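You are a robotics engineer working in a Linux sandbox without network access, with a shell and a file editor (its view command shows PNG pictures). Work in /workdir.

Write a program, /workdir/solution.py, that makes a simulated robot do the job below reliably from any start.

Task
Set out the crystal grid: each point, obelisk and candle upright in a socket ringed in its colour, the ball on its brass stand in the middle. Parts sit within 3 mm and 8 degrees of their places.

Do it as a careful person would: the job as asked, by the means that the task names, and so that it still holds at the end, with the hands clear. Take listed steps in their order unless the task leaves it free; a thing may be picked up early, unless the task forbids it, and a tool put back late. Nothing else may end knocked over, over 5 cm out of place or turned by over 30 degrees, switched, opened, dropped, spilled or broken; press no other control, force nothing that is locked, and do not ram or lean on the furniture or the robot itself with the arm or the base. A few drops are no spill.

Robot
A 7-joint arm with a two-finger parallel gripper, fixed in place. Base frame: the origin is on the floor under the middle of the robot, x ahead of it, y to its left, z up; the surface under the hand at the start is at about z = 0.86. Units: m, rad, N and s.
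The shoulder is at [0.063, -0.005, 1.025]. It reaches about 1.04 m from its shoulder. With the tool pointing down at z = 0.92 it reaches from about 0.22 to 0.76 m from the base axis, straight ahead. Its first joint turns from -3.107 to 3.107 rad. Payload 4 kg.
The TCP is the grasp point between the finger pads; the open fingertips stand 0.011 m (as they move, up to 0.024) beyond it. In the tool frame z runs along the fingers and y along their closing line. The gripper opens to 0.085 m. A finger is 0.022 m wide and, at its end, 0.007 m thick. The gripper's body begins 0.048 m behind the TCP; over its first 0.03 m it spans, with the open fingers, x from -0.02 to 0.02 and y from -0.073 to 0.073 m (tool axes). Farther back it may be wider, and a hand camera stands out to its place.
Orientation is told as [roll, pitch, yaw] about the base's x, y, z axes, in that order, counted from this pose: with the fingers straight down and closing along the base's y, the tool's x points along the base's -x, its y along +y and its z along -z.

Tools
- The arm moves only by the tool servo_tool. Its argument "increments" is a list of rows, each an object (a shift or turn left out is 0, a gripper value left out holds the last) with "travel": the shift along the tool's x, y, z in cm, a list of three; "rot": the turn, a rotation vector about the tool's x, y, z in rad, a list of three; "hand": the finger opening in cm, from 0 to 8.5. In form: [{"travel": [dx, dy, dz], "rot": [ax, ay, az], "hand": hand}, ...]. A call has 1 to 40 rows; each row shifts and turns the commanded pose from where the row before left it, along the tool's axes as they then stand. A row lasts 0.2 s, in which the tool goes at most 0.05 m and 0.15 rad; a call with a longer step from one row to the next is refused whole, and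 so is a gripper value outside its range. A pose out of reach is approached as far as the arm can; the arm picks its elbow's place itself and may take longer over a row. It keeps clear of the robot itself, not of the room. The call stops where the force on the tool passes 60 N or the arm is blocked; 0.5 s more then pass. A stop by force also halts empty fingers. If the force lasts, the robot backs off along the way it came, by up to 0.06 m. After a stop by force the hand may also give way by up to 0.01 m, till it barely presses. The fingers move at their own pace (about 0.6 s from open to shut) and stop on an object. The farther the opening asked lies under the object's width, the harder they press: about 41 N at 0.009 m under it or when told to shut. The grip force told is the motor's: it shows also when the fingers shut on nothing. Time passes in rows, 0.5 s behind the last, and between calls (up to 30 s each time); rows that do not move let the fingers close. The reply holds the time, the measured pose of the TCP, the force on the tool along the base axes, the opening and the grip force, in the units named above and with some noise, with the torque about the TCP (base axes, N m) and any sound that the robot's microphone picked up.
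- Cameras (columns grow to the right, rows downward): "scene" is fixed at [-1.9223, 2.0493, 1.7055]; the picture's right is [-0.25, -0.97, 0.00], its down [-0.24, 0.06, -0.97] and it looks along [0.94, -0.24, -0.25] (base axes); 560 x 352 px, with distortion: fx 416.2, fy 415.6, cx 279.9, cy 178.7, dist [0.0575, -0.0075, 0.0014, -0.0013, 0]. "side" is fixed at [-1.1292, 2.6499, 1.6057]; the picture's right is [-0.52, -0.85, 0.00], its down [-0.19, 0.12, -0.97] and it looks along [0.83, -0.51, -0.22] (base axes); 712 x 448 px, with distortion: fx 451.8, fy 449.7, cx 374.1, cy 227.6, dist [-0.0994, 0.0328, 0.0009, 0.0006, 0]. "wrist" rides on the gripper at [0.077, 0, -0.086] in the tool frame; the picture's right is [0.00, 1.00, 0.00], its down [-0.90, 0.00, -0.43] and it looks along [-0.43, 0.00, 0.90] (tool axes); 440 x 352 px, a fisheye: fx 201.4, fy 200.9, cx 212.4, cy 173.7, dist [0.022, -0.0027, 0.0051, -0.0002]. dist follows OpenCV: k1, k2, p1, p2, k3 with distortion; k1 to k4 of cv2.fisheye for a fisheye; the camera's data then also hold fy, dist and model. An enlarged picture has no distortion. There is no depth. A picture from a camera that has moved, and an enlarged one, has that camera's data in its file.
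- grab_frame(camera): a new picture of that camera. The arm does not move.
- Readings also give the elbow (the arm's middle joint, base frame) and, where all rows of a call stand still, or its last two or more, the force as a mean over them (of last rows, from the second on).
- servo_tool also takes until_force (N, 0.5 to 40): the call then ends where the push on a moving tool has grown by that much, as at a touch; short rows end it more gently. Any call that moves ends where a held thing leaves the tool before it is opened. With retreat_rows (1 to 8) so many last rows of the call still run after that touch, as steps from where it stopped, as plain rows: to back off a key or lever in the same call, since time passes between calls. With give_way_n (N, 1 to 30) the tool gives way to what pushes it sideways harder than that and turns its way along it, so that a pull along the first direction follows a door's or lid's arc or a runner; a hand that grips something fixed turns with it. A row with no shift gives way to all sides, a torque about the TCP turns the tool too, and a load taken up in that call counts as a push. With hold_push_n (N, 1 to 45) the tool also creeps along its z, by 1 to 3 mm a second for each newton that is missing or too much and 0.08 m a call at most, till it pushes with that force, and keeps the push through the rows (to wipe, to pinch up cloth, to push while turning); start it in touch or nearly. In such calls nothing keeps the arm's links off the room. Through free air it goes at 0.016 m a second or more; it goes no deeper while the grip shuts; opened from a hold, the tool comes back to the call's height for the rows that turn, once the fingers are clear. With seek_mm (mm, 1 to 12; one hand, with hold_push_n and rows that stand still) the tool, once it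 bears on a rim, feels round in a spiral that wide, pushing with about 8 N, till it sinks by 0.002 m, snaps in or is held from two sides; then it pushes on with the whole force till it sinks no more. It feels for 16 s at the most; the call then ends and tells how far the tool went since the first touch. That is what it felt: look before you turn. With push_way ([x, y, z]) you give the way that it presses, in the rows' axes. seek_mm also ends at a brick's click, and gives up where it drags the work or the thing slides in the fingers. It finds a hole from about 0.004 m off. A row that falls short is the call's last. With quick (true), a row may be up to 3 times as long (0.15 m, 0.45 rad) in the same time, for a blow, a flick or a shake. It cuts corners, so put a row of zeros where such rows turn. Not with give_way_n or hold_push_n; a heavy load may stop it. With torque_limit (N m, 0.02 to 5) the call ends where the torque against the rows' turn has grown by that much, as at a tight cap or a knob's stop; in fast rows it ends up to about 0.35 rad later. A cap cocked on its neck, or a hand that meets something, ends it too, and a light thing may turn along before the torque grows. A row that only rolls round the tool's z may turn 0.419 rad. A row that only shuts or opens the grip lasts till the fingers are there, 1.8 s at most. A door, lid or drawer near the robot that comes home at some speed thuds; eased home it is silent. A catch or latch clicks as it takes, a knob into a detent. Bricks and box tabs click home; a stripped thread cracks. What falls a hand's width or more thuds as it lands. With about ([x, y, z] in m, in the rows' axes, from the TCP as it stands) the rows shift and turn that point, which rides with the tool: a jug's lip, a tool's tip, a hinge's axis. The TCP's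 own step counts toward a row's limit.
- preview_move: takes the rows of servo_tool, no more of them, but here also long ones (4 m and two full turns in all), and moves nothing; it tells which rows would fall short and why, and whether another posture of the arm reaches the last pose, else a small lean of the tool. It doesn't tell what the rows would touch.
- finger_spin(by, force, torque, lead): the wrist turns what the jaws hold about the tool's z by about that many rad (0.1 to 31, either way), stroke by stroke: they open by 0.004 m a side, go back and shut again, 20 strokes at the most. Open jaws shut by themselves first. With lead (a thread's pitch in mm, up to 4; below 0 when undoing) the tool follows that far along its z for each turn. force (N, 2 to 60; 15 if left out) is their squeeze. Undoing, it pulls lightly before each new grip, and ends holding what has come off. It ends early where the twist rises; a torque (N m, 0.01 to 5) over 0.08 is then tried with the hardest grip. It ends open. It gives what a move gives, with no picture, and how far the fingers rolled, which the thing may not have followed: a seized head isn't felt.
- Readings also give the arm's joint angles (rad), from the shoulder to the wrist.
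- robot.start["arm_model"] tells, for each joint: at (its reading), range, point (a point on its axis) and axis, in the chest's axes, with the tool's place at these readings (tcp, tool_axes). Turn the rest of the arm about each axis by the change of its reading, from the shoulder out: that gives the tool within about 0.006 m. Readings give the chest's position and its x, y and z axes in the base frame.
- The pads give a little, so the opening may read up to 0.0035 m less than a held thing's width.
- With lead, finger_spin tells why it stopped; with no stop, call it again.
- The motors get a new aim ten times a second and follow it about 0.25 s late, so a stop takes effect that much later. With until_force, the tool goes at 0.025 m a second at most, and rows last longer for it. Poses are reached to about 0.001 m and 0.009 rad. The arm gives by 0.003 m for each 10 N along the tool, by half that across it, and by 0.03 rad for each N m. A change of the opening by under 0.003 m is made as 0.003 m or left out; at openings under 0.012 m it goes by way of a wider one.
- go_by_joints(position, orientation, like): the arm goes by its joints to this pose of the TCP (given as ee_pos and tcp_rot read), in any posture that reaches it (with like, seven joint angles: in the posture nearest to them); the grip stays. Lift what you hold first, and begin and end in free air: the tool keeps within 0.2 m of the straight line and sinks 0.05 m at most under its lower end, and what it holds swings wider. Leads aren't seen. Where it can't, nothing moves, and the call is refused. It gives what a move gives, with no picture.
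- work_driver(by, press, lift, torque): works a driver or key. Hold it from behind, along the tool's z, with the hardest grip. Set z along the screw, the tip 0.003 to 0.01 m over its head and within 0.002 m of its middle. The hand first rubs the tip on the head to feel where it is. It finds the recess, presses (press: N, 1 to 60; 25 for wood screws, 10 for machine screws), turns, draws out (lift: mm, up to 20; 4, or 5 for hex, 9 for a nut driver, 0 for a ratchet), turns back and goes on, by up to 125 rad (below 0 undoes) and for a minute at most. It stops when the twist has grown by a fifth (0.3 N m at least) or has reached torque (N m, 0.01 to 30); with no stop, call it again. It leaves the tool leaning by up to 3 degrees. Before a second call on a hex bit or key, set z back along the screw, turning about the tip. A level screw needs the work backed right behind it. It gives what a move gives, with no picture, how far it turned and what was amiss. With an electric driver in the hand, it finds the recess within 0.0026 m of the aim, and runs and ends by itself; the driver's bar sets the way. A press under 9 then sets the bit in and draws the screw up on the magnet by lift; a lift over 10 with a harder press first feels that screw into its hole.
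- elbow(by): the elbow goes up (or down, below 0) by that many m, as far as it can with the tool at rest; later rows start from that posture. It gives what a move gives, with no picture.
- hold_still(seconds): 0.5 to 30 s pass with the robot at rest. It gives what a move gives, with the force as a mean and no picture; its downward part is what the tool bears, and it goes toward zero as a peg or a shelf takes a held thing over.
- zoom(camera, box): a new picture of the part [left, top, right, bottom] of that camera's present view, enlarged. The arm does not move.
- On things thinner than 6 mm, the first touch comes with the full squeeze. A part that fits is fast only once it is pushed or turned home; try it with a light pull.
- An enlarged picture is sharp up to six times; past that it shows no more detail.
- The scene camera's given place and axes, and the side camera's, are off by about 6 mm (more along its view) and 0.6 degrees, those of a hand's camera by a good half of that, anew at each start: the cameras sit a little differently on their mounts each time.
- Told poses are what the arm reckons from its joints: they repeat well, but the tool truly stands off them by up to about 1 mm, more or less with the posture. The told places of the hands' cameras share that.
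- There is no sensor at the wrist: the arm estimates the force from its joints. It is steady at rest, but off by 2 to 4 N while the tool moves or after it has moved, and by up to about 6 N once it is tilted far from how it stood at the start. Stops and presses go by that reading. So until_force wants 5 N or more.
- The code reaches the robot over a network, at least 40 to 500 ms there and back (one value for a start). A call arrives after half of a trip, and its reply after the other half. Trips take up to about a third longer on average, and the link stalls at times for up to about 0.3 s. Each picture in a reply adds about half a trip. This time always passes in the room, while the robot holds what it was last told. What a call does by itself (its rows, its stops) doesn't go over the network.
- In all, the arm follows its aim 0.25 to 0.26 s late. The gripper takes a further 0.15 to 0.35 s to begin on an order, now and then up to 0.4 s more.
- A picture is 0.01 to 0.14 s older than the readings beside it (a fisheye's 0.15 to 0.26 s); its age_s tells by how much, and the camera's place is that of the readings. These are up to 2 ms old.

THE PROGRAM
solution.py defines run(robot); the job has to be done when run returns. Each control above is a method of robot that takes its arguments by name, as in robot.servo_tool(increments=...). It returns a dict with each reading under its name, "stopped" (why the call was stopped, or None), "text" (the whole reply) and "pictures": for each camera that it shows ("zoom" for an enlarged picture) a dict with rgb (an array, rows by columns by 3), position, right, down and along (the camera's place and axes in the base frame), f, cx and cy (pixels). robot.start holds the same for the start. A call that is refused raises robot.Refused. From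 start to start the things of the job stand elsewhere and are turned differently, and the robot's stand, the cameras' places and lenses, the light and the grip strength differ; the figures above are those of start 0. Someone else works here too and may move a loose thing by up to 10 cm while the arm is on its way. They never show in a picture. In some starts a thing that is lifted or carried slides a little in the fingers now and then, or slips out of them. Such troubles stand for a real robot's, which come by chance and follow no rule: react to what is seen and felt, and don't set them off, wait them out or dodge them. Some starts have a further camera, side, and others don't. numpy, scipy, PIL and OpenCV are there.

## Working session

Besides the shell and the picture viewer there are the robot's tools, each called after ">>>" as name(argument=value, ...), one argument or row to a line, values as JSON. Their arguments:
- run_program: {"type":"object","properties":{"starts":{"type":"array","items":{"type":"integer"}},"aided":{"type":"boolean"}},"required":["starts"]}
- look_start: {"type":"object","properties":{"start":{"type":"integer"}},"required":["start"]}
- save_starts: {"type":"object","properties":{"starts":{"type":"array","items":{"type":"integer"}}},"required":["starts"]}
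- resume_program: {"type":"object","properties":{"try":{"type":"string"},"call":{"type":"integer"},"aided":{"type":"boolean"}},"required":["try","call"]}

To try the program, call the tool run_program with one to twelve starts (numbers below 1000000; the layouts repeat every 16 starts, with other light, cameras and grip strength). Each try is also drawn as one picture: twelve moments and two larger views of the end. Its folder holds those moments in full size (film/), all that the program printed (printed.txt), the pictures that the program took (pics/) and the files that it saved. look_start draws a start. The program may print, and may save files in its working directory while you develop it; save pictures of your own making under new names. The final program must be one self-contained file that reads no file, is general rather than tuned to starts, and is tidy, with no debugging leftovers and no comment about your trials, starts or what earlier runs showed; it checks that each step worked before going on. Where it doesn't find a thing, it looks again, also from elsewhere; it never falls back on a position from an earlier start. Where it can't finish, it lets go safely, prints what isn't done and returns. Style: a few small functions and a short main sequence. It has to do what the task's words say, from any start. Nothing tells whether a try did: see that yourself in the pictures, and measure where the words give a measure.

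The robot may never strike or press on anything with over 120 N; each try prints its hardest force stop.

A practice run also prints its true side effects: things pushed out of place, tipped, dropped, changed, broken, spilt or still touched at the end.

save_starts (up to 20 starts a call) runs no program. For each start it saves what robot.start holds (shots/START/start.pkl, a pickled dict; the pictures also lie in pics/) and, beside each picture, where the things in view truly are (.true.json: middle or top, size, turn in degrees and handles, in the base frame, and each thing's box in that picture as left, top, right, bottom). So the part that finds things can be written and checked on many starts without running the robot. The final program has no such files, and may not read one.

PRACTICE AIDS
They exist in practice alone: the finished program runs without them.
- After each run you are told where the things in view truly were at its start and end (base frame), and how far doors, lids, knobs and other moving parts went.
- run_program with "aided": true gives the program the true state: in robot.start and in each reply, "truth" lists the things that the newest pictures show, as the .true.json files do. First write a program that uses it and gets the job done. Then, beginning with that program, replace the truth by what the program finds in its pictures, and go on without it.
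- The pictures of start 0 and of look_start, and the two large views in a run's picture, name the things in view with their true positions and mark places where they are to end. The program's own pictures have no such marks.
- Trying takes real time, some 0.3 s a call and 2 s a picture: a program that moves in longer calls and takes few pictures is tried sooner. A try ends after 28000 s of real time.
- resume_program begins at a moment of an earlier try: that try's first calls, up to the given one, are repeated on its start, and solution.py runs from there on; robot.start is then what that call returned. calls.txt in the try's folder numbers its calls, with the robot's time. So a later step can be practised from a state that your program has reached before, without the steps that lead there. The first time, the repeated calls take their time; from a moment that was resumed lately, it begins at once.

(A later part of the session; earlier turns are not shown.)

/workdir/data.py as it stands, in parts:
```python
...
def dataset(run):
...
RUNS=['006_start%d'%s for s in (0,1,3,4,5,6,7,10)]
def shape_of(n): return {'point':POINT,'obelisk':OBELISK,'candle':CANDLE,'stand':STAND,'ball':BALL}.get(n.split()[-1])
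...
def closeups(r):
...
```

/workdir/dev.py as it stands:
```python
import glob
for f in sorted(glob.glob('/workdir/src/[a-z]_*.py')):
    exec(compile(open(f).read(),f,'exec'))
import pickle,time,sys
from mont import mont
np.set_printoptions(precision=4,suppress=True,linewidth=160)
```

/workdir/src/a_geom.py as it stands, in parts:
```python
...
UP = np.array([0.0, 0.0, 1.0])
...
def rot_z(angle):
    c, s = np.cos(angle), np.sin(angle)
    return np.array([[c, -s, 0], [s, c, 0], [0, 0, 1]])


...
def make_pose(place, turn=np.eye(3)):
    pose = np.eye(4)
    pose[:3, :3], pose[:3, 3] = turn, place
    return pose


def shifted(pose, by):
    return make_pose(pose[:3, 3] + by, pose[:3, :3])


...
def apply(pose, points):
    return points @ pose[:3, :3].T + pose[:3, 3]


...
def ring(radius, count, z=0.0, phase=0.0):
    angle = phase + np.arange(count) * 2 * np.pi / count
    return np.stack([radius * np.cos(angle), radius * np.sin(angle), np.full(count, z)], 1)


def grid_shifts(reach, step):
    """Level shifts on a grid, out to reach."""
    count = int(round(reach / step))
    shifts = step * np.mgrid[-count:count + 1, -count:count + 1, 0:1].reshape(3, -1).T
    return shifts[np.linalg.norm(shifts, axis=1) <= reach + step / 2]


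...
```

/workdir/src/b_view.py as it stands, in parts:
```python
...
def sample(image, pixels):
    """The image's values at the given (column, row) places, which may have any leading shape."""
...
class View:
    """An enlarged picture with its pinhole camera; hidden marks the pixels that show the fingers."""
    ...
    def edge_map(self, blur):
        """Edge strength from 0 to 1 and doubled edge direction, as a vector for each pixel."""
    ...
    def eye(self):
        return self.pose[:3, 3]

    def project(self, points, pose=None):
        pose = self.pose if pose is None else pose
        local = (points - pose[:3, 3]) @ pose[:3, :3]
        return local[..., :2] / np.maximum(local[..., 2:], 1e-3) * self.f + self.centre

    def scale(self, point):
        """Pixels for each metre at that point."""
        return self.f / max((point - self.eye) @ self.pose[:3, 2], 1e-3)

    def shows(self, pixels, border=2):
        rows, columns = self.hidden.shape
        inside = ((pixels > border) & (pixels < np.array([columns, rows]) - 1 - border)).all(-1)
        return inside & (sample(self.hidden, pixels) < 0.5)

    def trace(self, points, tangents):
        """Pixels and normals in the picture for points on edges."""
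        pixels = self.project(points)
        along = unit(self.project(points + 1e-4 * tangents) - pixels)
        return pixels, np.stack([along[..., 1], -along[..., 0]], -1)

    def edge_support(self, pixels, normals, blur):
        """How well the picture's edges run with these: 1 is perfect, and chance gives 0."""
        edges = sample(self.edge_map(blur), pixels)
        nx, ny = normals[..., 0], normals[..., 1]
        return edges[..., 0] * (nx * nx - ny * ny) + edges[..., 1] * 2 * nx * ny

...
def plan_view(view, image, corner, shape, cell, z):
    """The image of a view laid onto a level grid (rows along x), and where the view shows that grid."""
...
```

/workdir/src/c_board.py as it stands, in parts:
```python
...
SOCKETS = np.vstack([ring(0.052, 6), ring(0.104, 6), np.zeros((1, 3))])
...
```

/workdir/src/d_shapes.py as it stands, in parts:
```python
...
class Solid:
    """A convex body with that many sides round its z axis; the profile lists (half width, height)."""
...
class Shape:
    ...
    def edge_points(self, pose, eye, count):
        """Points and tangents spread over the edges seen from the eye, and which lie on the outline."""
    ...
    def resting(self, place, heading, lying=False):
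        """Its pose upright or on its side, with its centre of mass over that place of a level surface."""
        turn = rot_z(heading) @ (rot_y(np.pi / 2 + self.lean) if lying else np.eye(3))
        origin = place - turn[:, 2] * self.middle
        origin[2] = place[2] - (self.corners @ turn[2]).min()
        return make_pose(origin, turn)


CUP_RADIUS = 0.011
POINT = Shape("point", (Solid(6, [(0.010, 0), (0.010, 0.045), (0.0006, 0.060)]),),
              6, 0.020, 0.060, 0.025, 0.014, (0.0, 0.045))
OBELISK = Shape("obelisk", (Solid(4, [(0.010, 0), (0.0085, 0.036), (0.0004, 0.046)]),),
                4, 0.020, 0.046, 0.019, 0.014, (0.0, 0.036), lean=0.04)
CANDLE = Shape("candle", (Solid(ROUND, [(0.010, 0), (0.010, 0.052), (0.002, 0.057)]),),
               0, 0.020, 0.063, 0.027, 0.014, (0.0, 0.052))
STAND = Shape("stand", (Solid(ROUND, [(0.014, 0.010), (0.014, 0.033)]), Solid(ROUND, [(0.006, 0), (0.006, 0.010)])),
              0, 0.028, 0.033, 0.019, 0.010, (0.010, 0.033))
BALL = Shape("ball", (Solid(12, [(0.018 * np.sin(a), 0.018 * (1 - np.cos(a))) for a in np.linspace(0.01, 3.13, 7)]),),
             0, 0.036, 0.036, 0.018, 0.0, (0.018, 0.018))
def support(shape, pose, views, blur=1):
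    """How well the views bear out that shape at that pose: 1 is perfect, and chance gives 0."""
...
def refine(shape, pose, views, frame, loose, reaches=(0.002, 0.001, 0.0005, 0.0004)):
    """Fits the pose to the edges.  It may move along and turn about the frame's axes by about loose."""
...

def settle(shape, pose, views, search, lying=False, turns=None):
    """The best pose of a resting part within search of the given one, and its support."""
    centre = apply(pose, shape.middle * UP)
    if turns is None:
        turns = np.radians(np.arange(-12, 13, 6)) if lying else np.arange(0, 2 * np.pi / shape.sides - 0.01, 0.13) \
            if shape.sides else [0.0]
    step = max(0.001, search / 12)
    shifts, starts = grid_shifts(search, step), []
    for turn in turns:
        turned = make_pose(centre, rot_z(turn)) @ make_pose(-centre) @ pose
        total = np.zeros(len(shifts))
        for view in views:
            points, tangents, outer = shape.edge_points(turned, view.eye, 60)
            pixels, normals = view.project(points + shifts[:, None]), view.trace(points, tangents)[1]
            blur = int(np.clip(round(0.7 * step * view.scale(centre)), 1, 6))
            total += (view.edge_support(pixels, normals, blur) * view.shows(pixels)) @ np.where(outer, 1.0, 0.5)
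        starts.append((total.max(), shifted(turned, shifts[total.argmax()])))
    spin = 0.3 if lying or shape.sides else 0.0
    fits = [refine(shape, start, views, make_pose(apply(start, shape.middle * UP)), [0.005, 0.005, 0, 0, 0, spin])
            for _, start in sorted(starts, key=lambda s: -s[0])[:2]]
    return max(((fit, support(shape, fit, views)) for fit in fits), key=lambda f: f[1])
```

View /workdir/v/m.png

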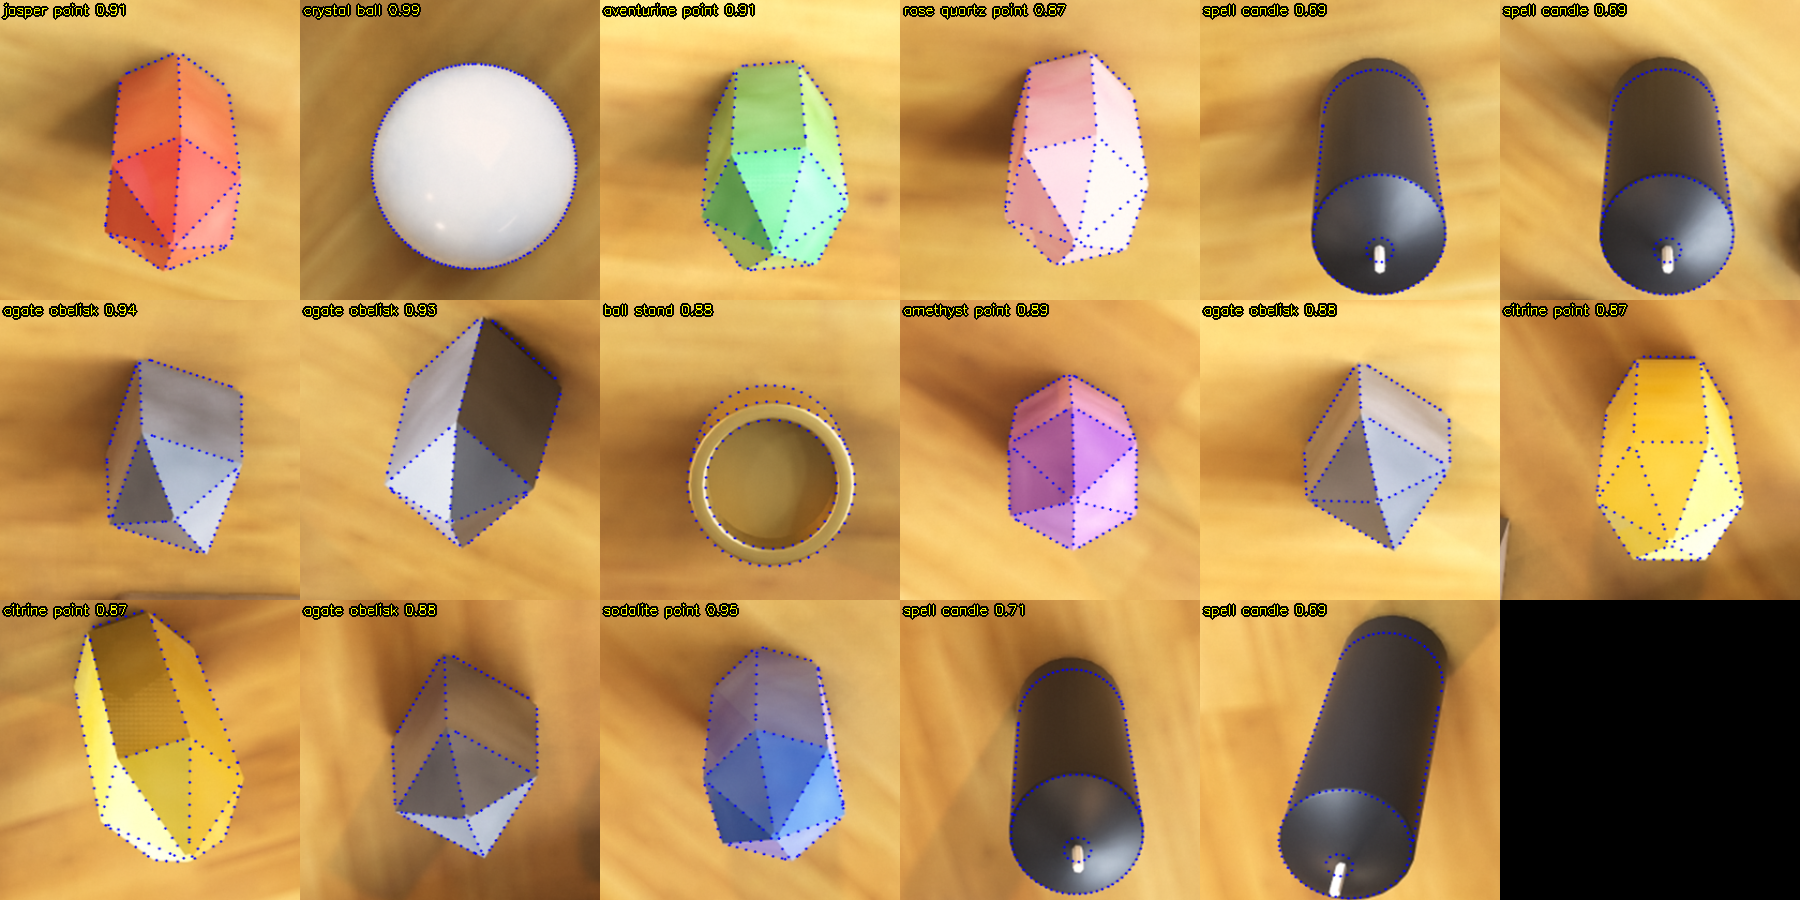

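```bash
cd /workdir && cat > t4.py <<'E'
from data import *
from scipy.optimize import minimize
from dataclasses import replace
C=[c for r in RUNS[1:] for c in closeups(r)]
def cost(sh,items):
    tot=[]
    for (tag,name,v,t,z),p in items:
        p=refine(sh,p,[v],make_pose(p[:3,3]),[.005,.005,0.0004,0,0,.3 if sh.sides else 0],(0.002,0.001,0.0005))
        tot.append(support(sh,p,[v]))
    return -np.mean(tot)
mk={'point':(lambda x:(Solid(6,[(x[0],0),(x[0],x[1]),(x[3],x[2])]),),[10,45,60,.6]),
'obelisk':(lambda x:(Solid(4,[(x[0],0),(x[1],x[2]),(x[4],x[3])]),),[10,8.5,36,46,.4]),
'candle':(lambda x:(Solid(ROUND,[(x[0],0),(x[0],x[1]),(.0008,x[2])]),),[10,58,63]),
'stand':(lambda x:(Solid(ROUND,[(x[0],x[1]),(x[0],x[2])]),Solid(ROUND,[(x[3],0),(x[3],x[1])])),[14,10,33,6])}
for k,(f,x0) in mk.items():
    base=shape_of(k); it=[c for c in C if c[1].endswith(k)]
    it=[c for c in it if c[0]=='side'][:8]+[c for c in it if c[0]=='close'][:6]
    x=np.array(x0,float); sh=replace(base,solids=f(x/1000))
    items=[(c,settle(sh,sh.resting(np.array([*c[3]['centre'][:2],c[4]]),0),[c[2]],0.005)[0]) for c in it]
    best=cost(sh,items); print(k,x,best)
    for step in (1,.5,.5,.2,.2,.1):
        for i in range(len(x)):
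            for s in (1,-1):
                y=x.copy(); y[i]+=s*step*(1 if x0[i]>12 or i==1 and k=='stand' else .4)
                if y[i]<=0: continue
                c=cost(replace(base,solids=f(y/1000)),items)
                if c<best: best,x=c,y; break
    print('  ',x,best)
E
time python3 t4.py
```

```text
point [10.  45.  60.   0.6] -0.8886405815792809
   [10.08 43.8  59.2   0.4 ] -0.9185316800204718
obelisk [10.   8.5 36.  46.   0.4] -0.9115819647797462
   [10.    8.54 35.   45.    0.52] -0.9274086562269067
candle [10. 58. 63.] -0.8552718930042433
   [ 9.8 57.7 62.9] -0.9285674757245914
stand [14. 10. 33.  6.] -0.8551005568886686
   [13.8   9.6  33.2   6.44] -0.8932918363193398
real	0m23.846s
user	0m22.433s
sys	0m1.174s
```

```bash
cd /workdir && python3 - <<'E'
s=open('src/d_shapes.py').read()
s=s.replace("[(0.010, 0), (0.010, 0.045), (0.0006, 0.060)]","[(0.010, 0), (0.010, 0.044), (0.0003, 0.0595)]").replace("(0.0, 0.045))","(0.0, 0.044))")
s=s.replace("[(0.010, 0), (0.0085, 0.036), (0.0004, 0.046)]","[(0.010, 0), (0.0085, 0.035), (0.0003, 0.0455)]").replace("(0.0, 0.036)","(0.0, 0.035)")
s=s.replace("[(0.010, 0), (0.010, 0.052), (0.002, 0.057)]","[(0.0099, 0), (0.0099, 0.058), (0.0008, 0.063)]").replace("0, 0.020, 0.063, 0.027, 0.014, (0.0, 0.052))","0, 0.020, 0.069, 0.030, 0.014, (0.0, 0.058))")
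a=s.index('def settle(')
s=s[:a]+'''def best_shift(shape, pose, views, shifts, step):
    """The pose moved by the one of the shifts that the views bear out best, and that support."""
    total, count = np.zeros(len(shifts)), np.full(len(shifts), 15.0)
    for view in views:
        points, tangents, outer = shape.edge_points(pose, view.eye, 48)
        pixels, normals = view.project(points + shifts[:, None]), view.trace(points, tangents)[1]
        blur = int(np.clip(round(0.7 * step * view.scale(pose[:3, 3])), 1, 6))
        weight = view.shows(pixels) * np.where(outer, 1.0, 0.4)
        total, count = total + (view.edge_support(pixels, normals, blur) * weight).sum(1), count + weight.sum(1)
    best = (total / count).argmax()
    return shifted(pose, shifts[best]), total[best] / count[best]


def settle(shape, pose, views, search):
    """The best pose of a resting part within search of the given one, and its support."""
    centre, lying = apply(pose, shape.middle * UP), pose[2, 2] < 0.5
    turns = np.arange(0, 2 * np.pi / shape.sides - 0.01, 0.13) if shape.sides else [0.0]
    if lying:
        turns = np.linspace(-0.24, 0.24, 5)
    step = max(0.001, search / 12)
    starts = [best_shift(shape, make_pose(centre, rot_z(turn)) @ make_pose(-centre) @ pose, views,
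                         grid_shifts(search, step), step) for turn in turns]
    spin = 0.3 if lying or shape.sides else 0.0
    fits = [refine(shape, start, views, make_pose(apply(start, shape.middle * UP)), [0.005, 0.005, 0, 0, 0, spin])
            for start, _ in sorted(starts, key=lambda s: -s[1])[:2]]
    return max(((fit, support(shape, fit, views)) for fit in fits), key=lambda f: f[1])

'''
open('src/d_shapes.py','w').write(s)
E
cat > src/e_find.py <<'E'

# ---------------------------------------------------------------- finding things in a set of views

def views_of(views, point, most=5):
    """The views that show a point, the nearest first."""
    showing = [view for view in views if view.shows(view.project(point), 8) and (point - view.eye) @ view.pose[:3, 2] > 0]
    return sorted(showing, key=lambda view: np.linalg.norm(view.eye - point))[:most]


def busy_places(views, centre, reach, z, tile=0.03):
    """The middles of the tiles round centre on which the views agree that there are edges."""
    cell = tile / 6
    size = 6 * int(np.ceil(2 * reach / tile))
    corner = centre[:2] - cell * size / 2
    total, count = np.zeros((size, size)), np.zeros((size, size))
    for view in views:
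        edges = cv2.GaussianBlur(np.linalg.norm(view.edge_map(1), axis=2), (0, 0), 0.006 * view.f / (view.eye[2] - z))
        edges, shown = plan_view(view, edges, corner, (size, size), cell, z + 0.02)
        total, count = total + edges * shown, count + shown
    busy = (total / (count + 0.3)).reshape(size // 6, 6, size // 6, 6).max((1, 3))
    places = corner + tile * np.argwhere(busy > BUSY) + 2.5 * cell
    return [np.array([x, y, z]) for x, y in places if np.hypot(x - centre[0], y - centre[1]) < reach]

BUSY = 0.2
def sightings(views, places, shapes, lying):
    """Resting parts of these shapes on the tiles, as (support, shape, pose), the best first."""
    shifts = 0.0025 * np.mgrid[-6:6, -6:6, 0:1].reshape(3, -1).T + [0.00125, 0.00125, 0]
    rough = []
    for place in places:
        near = views_of(views, place + 0.02 * UP, 4)
        for shape in shapes if near else ():
            headings = np.arange(0, 2 * np.pi / shape.sides - 0.01, 0.53) if shape.sides else [0.0]
            if lying:
                headings = np.arange(16) * np.pi / 8
            pose, score = max((best_shift(shape, shape.resting(place, heading, lying), near, shifts, 0.0025)
                               for heading in headings), key=lambda f: f[1])
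            rough.append((score, shape, pose))
    found = []
    for score, shape, pose in rough:
        if score > 0.22:
            pose, fine = settle(shape, pose, views_of(views, apply(pose, shape.middle * UP)), 0.003)
            found.append((fine, shape, pose, score))
    return sorted(found, key=lambda f: -f[0])

E
cat > t5.py <<'E'
from data import *
for r in sys.argv[1:] or RUNS[1:]:
    D=dataset(r); z=D['board'][2,3]-0.02; B=D['board'][:3,3]
    vs=[View(x['pic'],D['corr']) for x in D['shots'] if x['tag']=='survey']
    t0=time.time()
    pl=busy_places(vs,B,0.6,z); n0=len(pl); pl=[p for p in pl if np.linalg.norm((p-B)[:2])>0.125]
    f=sightings(vs,pl,[POINT,OBELISK,CANDLE,STAND,BALL],False)
    print(r,n0,len(pl),len(f),round(time.time()-t0,1))
    T=[t for t in D['truth'] if shape_of(t['name'])]; got={}; wrong=[]; other={}
    for q,sh,p,s in f:
        t=min(T,key=lambda t:np.linalg.norm(p[:2,3]-t['centre'][:2])); d=np.linalg.norm(p[:2,3]-t['centre'][:2])
        k=T.index(t)
        if d<0.004 and shape_of(t['name']) is sh: got.setdefault(k,(q,s))
        elif d<0.03: other.setdefault(k,(sh.name,q))
        else: wrong.append((sh.name,round(q,2),round(s,2),tuple((p[:2,3]-B[:2]).round(2).tolist()),len(views_of(vs,p[:3,3]))))
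    print('  ',' | '.join('%s %s'%(t['name'][:3]+t['name'].split()[-1][:2],('%.2f/%.2f'%got[k] if k in got else 'MISS')+(' (%.2f)'%other[k][1] if k in other else '')) for k,t in enumerate(T)))
    print('   false',wrong[:4])
E
python3 t5.py
```

```text
Traceback (most recent call last):
  File "/workdir/t5.py", line 7, in <module>
    f=sightings(vs,pl,[POINT,OBELISK,CANDLE,STAND,BALL],False)
  File "/workdir/src/e_find.py", line 41, in sightings
    pose, fine = settle(shape, pose, views_of(views, apply(pose, shape.middle * UP)), 0.003)
                 ~~~~~~^^^^^^^^^^^^^^^^^^^^^^^^^^^^^^^^^^^^^^^^^^^^^^^^^^^^^^^^^^^^^^^^^^^^^
  File "/workdir/src/d_shapes.py", line 175, in settle
    fits = [refine(shape, start, views, make_pose(apply(start, shape.middle * UP)), [0.005, 0.005, 0, 0, 0, spin])
            ~~~~~~^^^^^^^^^^^^^^^^^^^^^^^^^^^^^^^^^^^^^^^^^^^^^^^^^^^^^^^^^^^^^^^^^^^^^^^^^^^^^^^^^^^^^^^^^^^^^^^^
  File "/workdir/src/d_shapes.py", line 144, in refine
    rows, gaps, weights, step = np.vstack(rows), np.concatenate(gaps), np.concatenate(weights), np.zeros(6)
                                ~~~~~~~~~^^^^^^
ValueError: need at least one array to concatenate
```

```bash
cd /workdir && python3 - <<'E'
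s=open('src/e_find.py').read()
s=s.replace('''        if score > 0.22:
            pose, fine = settle(shape, pose, views_of(views, apply(pose, shape.middle * UP)), 0.003)''','''        near = views_of(views, apply(pose, shape.middle * UP))
        if score > 0.22 and near:
            pose, fine = settle(shape, pose, near, 0.003)''')
open('src/e_find.py','w').write(s)
E
python3 t5.py
```

```text
006_start1 519 467 123 17.5
   amepo 0.81/0.22 (0.52) | rospo 0.66/0.41 (0.44) | citpo 0.65/0.46 (0.40) | avepo 0.65/0.41 (0.41) | sodpo 0.75/0.46 (0.58) | jaspo 0.66/0.41 (0.40) | agaob 0.73/0.39 (0.37) | speca 0.89/0.72 (0.47) | agaob 0.69/0.47 (0.39) | speca 0.84/0.67 (0.41) | agaob 0.78/0.60 (0.38) | speca 0.87/0.66 (0.46) | balst 0.66/0.33 (0.37) | cryba 0.91/0.78 (0.63)
   false [('ball', np.float64(0.62), np.float64(0.38), (0.01, 0.6), 1), ('ball', np.float64(0.58), np.float64(0.43), (0.06, -0.09), 5), ('ball', np.float64(0.54), np.float64(0.35), (-0.06, 0.09), 5), ('ball', np.float64(0.51), np.float64(0.36), (0.06, 0.1), 5)]
006_start3 474 422 114 15.3
   amepo 0.72/0.37 (0.57) | rospo 0.66/0.40 (0.48) | citpo 0.62/0.38 (0.40) | avepo 0.69/0.43 (0.43) | sodpo 0.76/0.50 (0.56) | jaspo 0.68/0.40 (0.50) | agaob 0.65/0.46 (0.38) | speca 0.78/0.59 (0.38) | agaob 0.71/0.35 (0.40) | speca 0.82/0.63 (0.38) | agaob 0.75/0.38 (0.35) | speca 0.82/0.63 (0.39) | cryba 0.91/0.74 (0.51) | balst 0.68/0.37 (0.38)
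   false [('ball', np.float64(0.65), np.float64(0.36), (-0.06, -0.09), 5), ('ball', np.float64(0.6), np.float64(0.56), (0.06, 0.09), 5), ('stand', np.float64(0.53), np.float64(0.29), (-0.06, -0.09), 5), ('ball', np.float64(0.45), np.float64(0.22), (0.06, 0.58), 1)]
006_start4 515 463 104 16.0
   amepo 0.70/0.53 (0.52) | rospo 0.62/0.35 (0.39) | citpo 0.58/0.40 (0.38) | avepo 0.69/0.48 (0.43) | sodpo 0.74/0.55 (0.53) | jaspo 0.60/0.37 (0.41) | agaob 0.63/0.45 (0.34) | speca 0.85/0.35 (0.43) | agaob 0.76/0.41 (0.36) | speca 0.82/0.62 (0.49) | agaob 0.72/0.49 (0.33) | speca 0.84/0.66 (0.41) | balst 0.62/0.45 (0.30) | cryba 0.84/0.69 (0.39)
   false [('ball', np.float64(0.74), np.float64(0.6), (-0.06, 0.09), 5), ('ball', np.float64(0.61), np.float64(0.4), (-0.04, 0.6), 1), ('stand', np.float64(0.6), np.float64(0.47), (-0.06, 0.09), 5), ('ball', np.float64(0.56), np.float64(0.23), (-0.04, 0.6), 1)]
006_start5 548 496 115 17.3
   amepo 0.69/0.43 (0.48) | rospo 0.58/0.37 (0.43) | citpo 0.63/0.39 (0.45) | avepo 0.70/0.44 (0.53) | sodpo 0.74/0.51 (0.55) | jaspo 0.61/0.40 (0.41) | agaob 0.67/0.34 (0.39) | speca 0.90/0.72 (0.49) | agaob 0.68/0.46 (0.48) | speca 0.79/0.52 (0.38) | agaob 0.68/0.40 (0.48) | speca 0.87/0.29 (0.44) | balst 0.62/0.46 (0.38) | cryba 0.81/0.26 (0.38)
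   false [('ball', np.float64(0.6), np.float64(0.38), (0.06, 0.09), 5), ('ball', np.float64(0.6), np.float64(0.4), (0.06, -0.09), 5), ('ball', np.float64(0.54), np.float64(0.32), (-0.06, 0.09), 5), ('ball', np.float64(0.48), np.float64(0.34), (0.01, 0.6), 1)]
006_start6 514 462 155 18.8
   amepo 0.68/0.52 (0.52) | rospo 0.66/0.41 (0.47) | citpo 0.64/0.24 (0.38) | avepo 0.70/0.47 (0.43) | sodpo 0.72/0.60 (0.58) | jaspo 0.66/0.38 (0.55) | agaob 0.68/0.36 (0.46) | speca 0.88/0.66 (0.52) | agaob 0.70/0.47 (0.41) | speca 0.84/0.65 (0.43) | agaob 0.68/0.43 (0.56) | speca 0.84/0.61 (0.40) | balst 0.64/0.47 (0.40) | cryba 0.80/0.27 (0.42)
   false [('ball', np.float64(0.81), np.float64(0.64), (-0.06, 0.09), 5), ('stand', np.float64(0.7), np.float64(0.52), (-0.06, 0.09), 5), ('ball', np.float64(0.53), np.float64(0.34), (0.06, -0.09), 5), ('ball', np.float64(0.51), np.float64(0.28), (-0.3, 0.4), 1)]
006_start7 527 475 115 18.5
   amepo 0.73/0.45 (0.53) | rospo 0.62/0.50 (0.42) | citpo 0.66/0.34 (0.41) | avepo 0.73/0.50 (0.53) | sodpo 0.75/0.55 (0.60) | jaspo 0.65/0.26 (0.40) | agaob 0.72/0.51 (0.41) | speca 0.88/0.71 (0.43) | agaob 0.73/0.53 (0.41) | speca 0.87/0.66 (0.46) | agaob 0.81/0.56 (0.37) | speca 0.86/0.66 (0.42) | balst MISS (0.29) | cryba 0.90/0.70 (0.45)
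   false [('ball', np.float64(0.6), np.float64(0.55), (0.06, 0.09), 5), ('ball', np.float64(0.56), np.float64(0.37), (0.06, 0.6), 1), ('ball', np.float64(0.54), np.float64(0.38), (0.06, 0.6), 1), ('ball', np.float64(0.52), np.float64(0.34), (-0.06, -0.09), 5)]
006_start10 535 483 121 16.4
   amepo 0.72/0.57 (0.58) | rospo 0.66/0.42 (0.45) | citpo 0.64/0.38 (0.43) | avepo 0.70/0.44 (0.46) | sodpo 0.74/0.22 (0.61) | jaspo 0.67/0.37 (0.48) | agaob 0.64/0.44 (0.37) | speca 0.89/0.69 (0.45) | agaob 0.74/0.35 (0.45) | speca 0.83/0.62 (0.43) | agaob 0.71/0.48 (0.43) | speca 0.85/0.69 (0.47) | balst 0.57/0.28 (0.30) | cryba 0.86/0.74 (0.55)
   false [('ball', np.float64(0.79), np.float64(0.54), (-0.06, 0.09), 5), ('ball', np.float64(0.62), np.float64(0.44), (0.06, -0.09), 5), ('candle', np.float64(0.58), np.float64(0.35), (-0.21, -0.49), 1), ('candle', np.float64(0.54), np.float64(0.3), (-0.2, -0.38), 1)]
```

```bash
cd /workdir && cat > t6.py <<'E'
from data import *
import matplotlib
matplotlib.use('Agg')
import matplotlib.pyplot as plt
def outline(view,points):
    m=np.zeros(view.hidden.shape,np.uint8)
    cv2.fillConvexPoly(m,cv2.convexHull(np.clip(view.project(points),-5000,5000).round().astype(np.int32)),1)
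    return m
def colour(sh,pose,views):
    px=[]
    for v in views:
        m=cv2.erode(outline(v,apply(pose,sh.corners)),np.ones((3,3)))*(v.hidden<0.5)
        px.append(v.rgb[m>0][::max(1,int(m.sum())//300)])
    return np.vstack(px)
fig,ax=plt.subplots(1,3,figsize=(18,7))
cols={'amethyst':'purple','rose':'pink','citrine':'y','aventurine':'g','sodalite':'b','jasper':'r','agate':'grey','spell':'k','ball':'orange','crystal':'c'}
def plot(px,n,mk,white):
    m=px.mean(0)/white; c=m/m.sum()
    ax[0].plot(c[0]-c[1],(c[0]+c[1])/2-c[2],mk,color=cols[n],ms=4)
    ax[1].plot(m.mean(),(c[0]+c[1])/2-c[2],mk,color=cols[n],ms=4)
    q=px/white; q=q/q.sum(1,keepdims=True); a=q[:,0]-q[:,1]; b=(q[:,0]+q[:,1])/2-q[:,2]
    ax[2].plot(np.median(a),np.median(b),mk,color=cols[n],ms=4)
for r in RUNS[1:]:
    D=dataset(r); z=D['board'][2,3]-0.02; B=D['board']
    vs=[View(x['pic'],D['corr']) for x in D['shots'] if x['tag']=='survey']
    bv=[View(x['pic'],D['corr']) for x in D['shots'] if x['tag']=='board']
    rc=np.array([np.median(np.vstack([sample(v.rgb,p)[v.shows(p)] for v in bv+vs for p in [v.project(apply(B,s+ring(0.0184,24)))]]),0) for s in SOCKETS])
    wood=np.median(np.vstack([sample(v.rgb,v.project(apply(B,ring(0.078,60)))) for v in bv]),0)
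    print(r,wood,rc.astype(int).tolist())
    white=wood/np.array([205,190,170]); white=white/white.mean()
    for t in D['truth']:
        sh=shape_of(t['name'])
        if not sh or t['tilt']>10: continue
        p=sh.resting(np.array([*t['centre'][:2],z]),np.radians(t['yaw']))
        plot(colour(sh,p,views_of(vs,p[:3,3])),t['name'].split()[0],'o',white)
    for tag,name,v,t,z in closeups(r):
        sh=shape_of(name);p=sh.resting(np.array([*t['centre'][:2],z]),np.radians(t['yaw']))
        plot(colour(sh,p,[v]),name.split()[0],'x',white)
for a in ax: a.grid()
plt.tight_layout(); plt.savefig('v/m.png',dpi=90)
E
python3 t6.py
```

```text
Traceback (most recent call last):
  File "/workdir/t6.py", line 2, in <module>
    import matplotlib
ModuleNotFoundError: No module named 'matplotlib'
```

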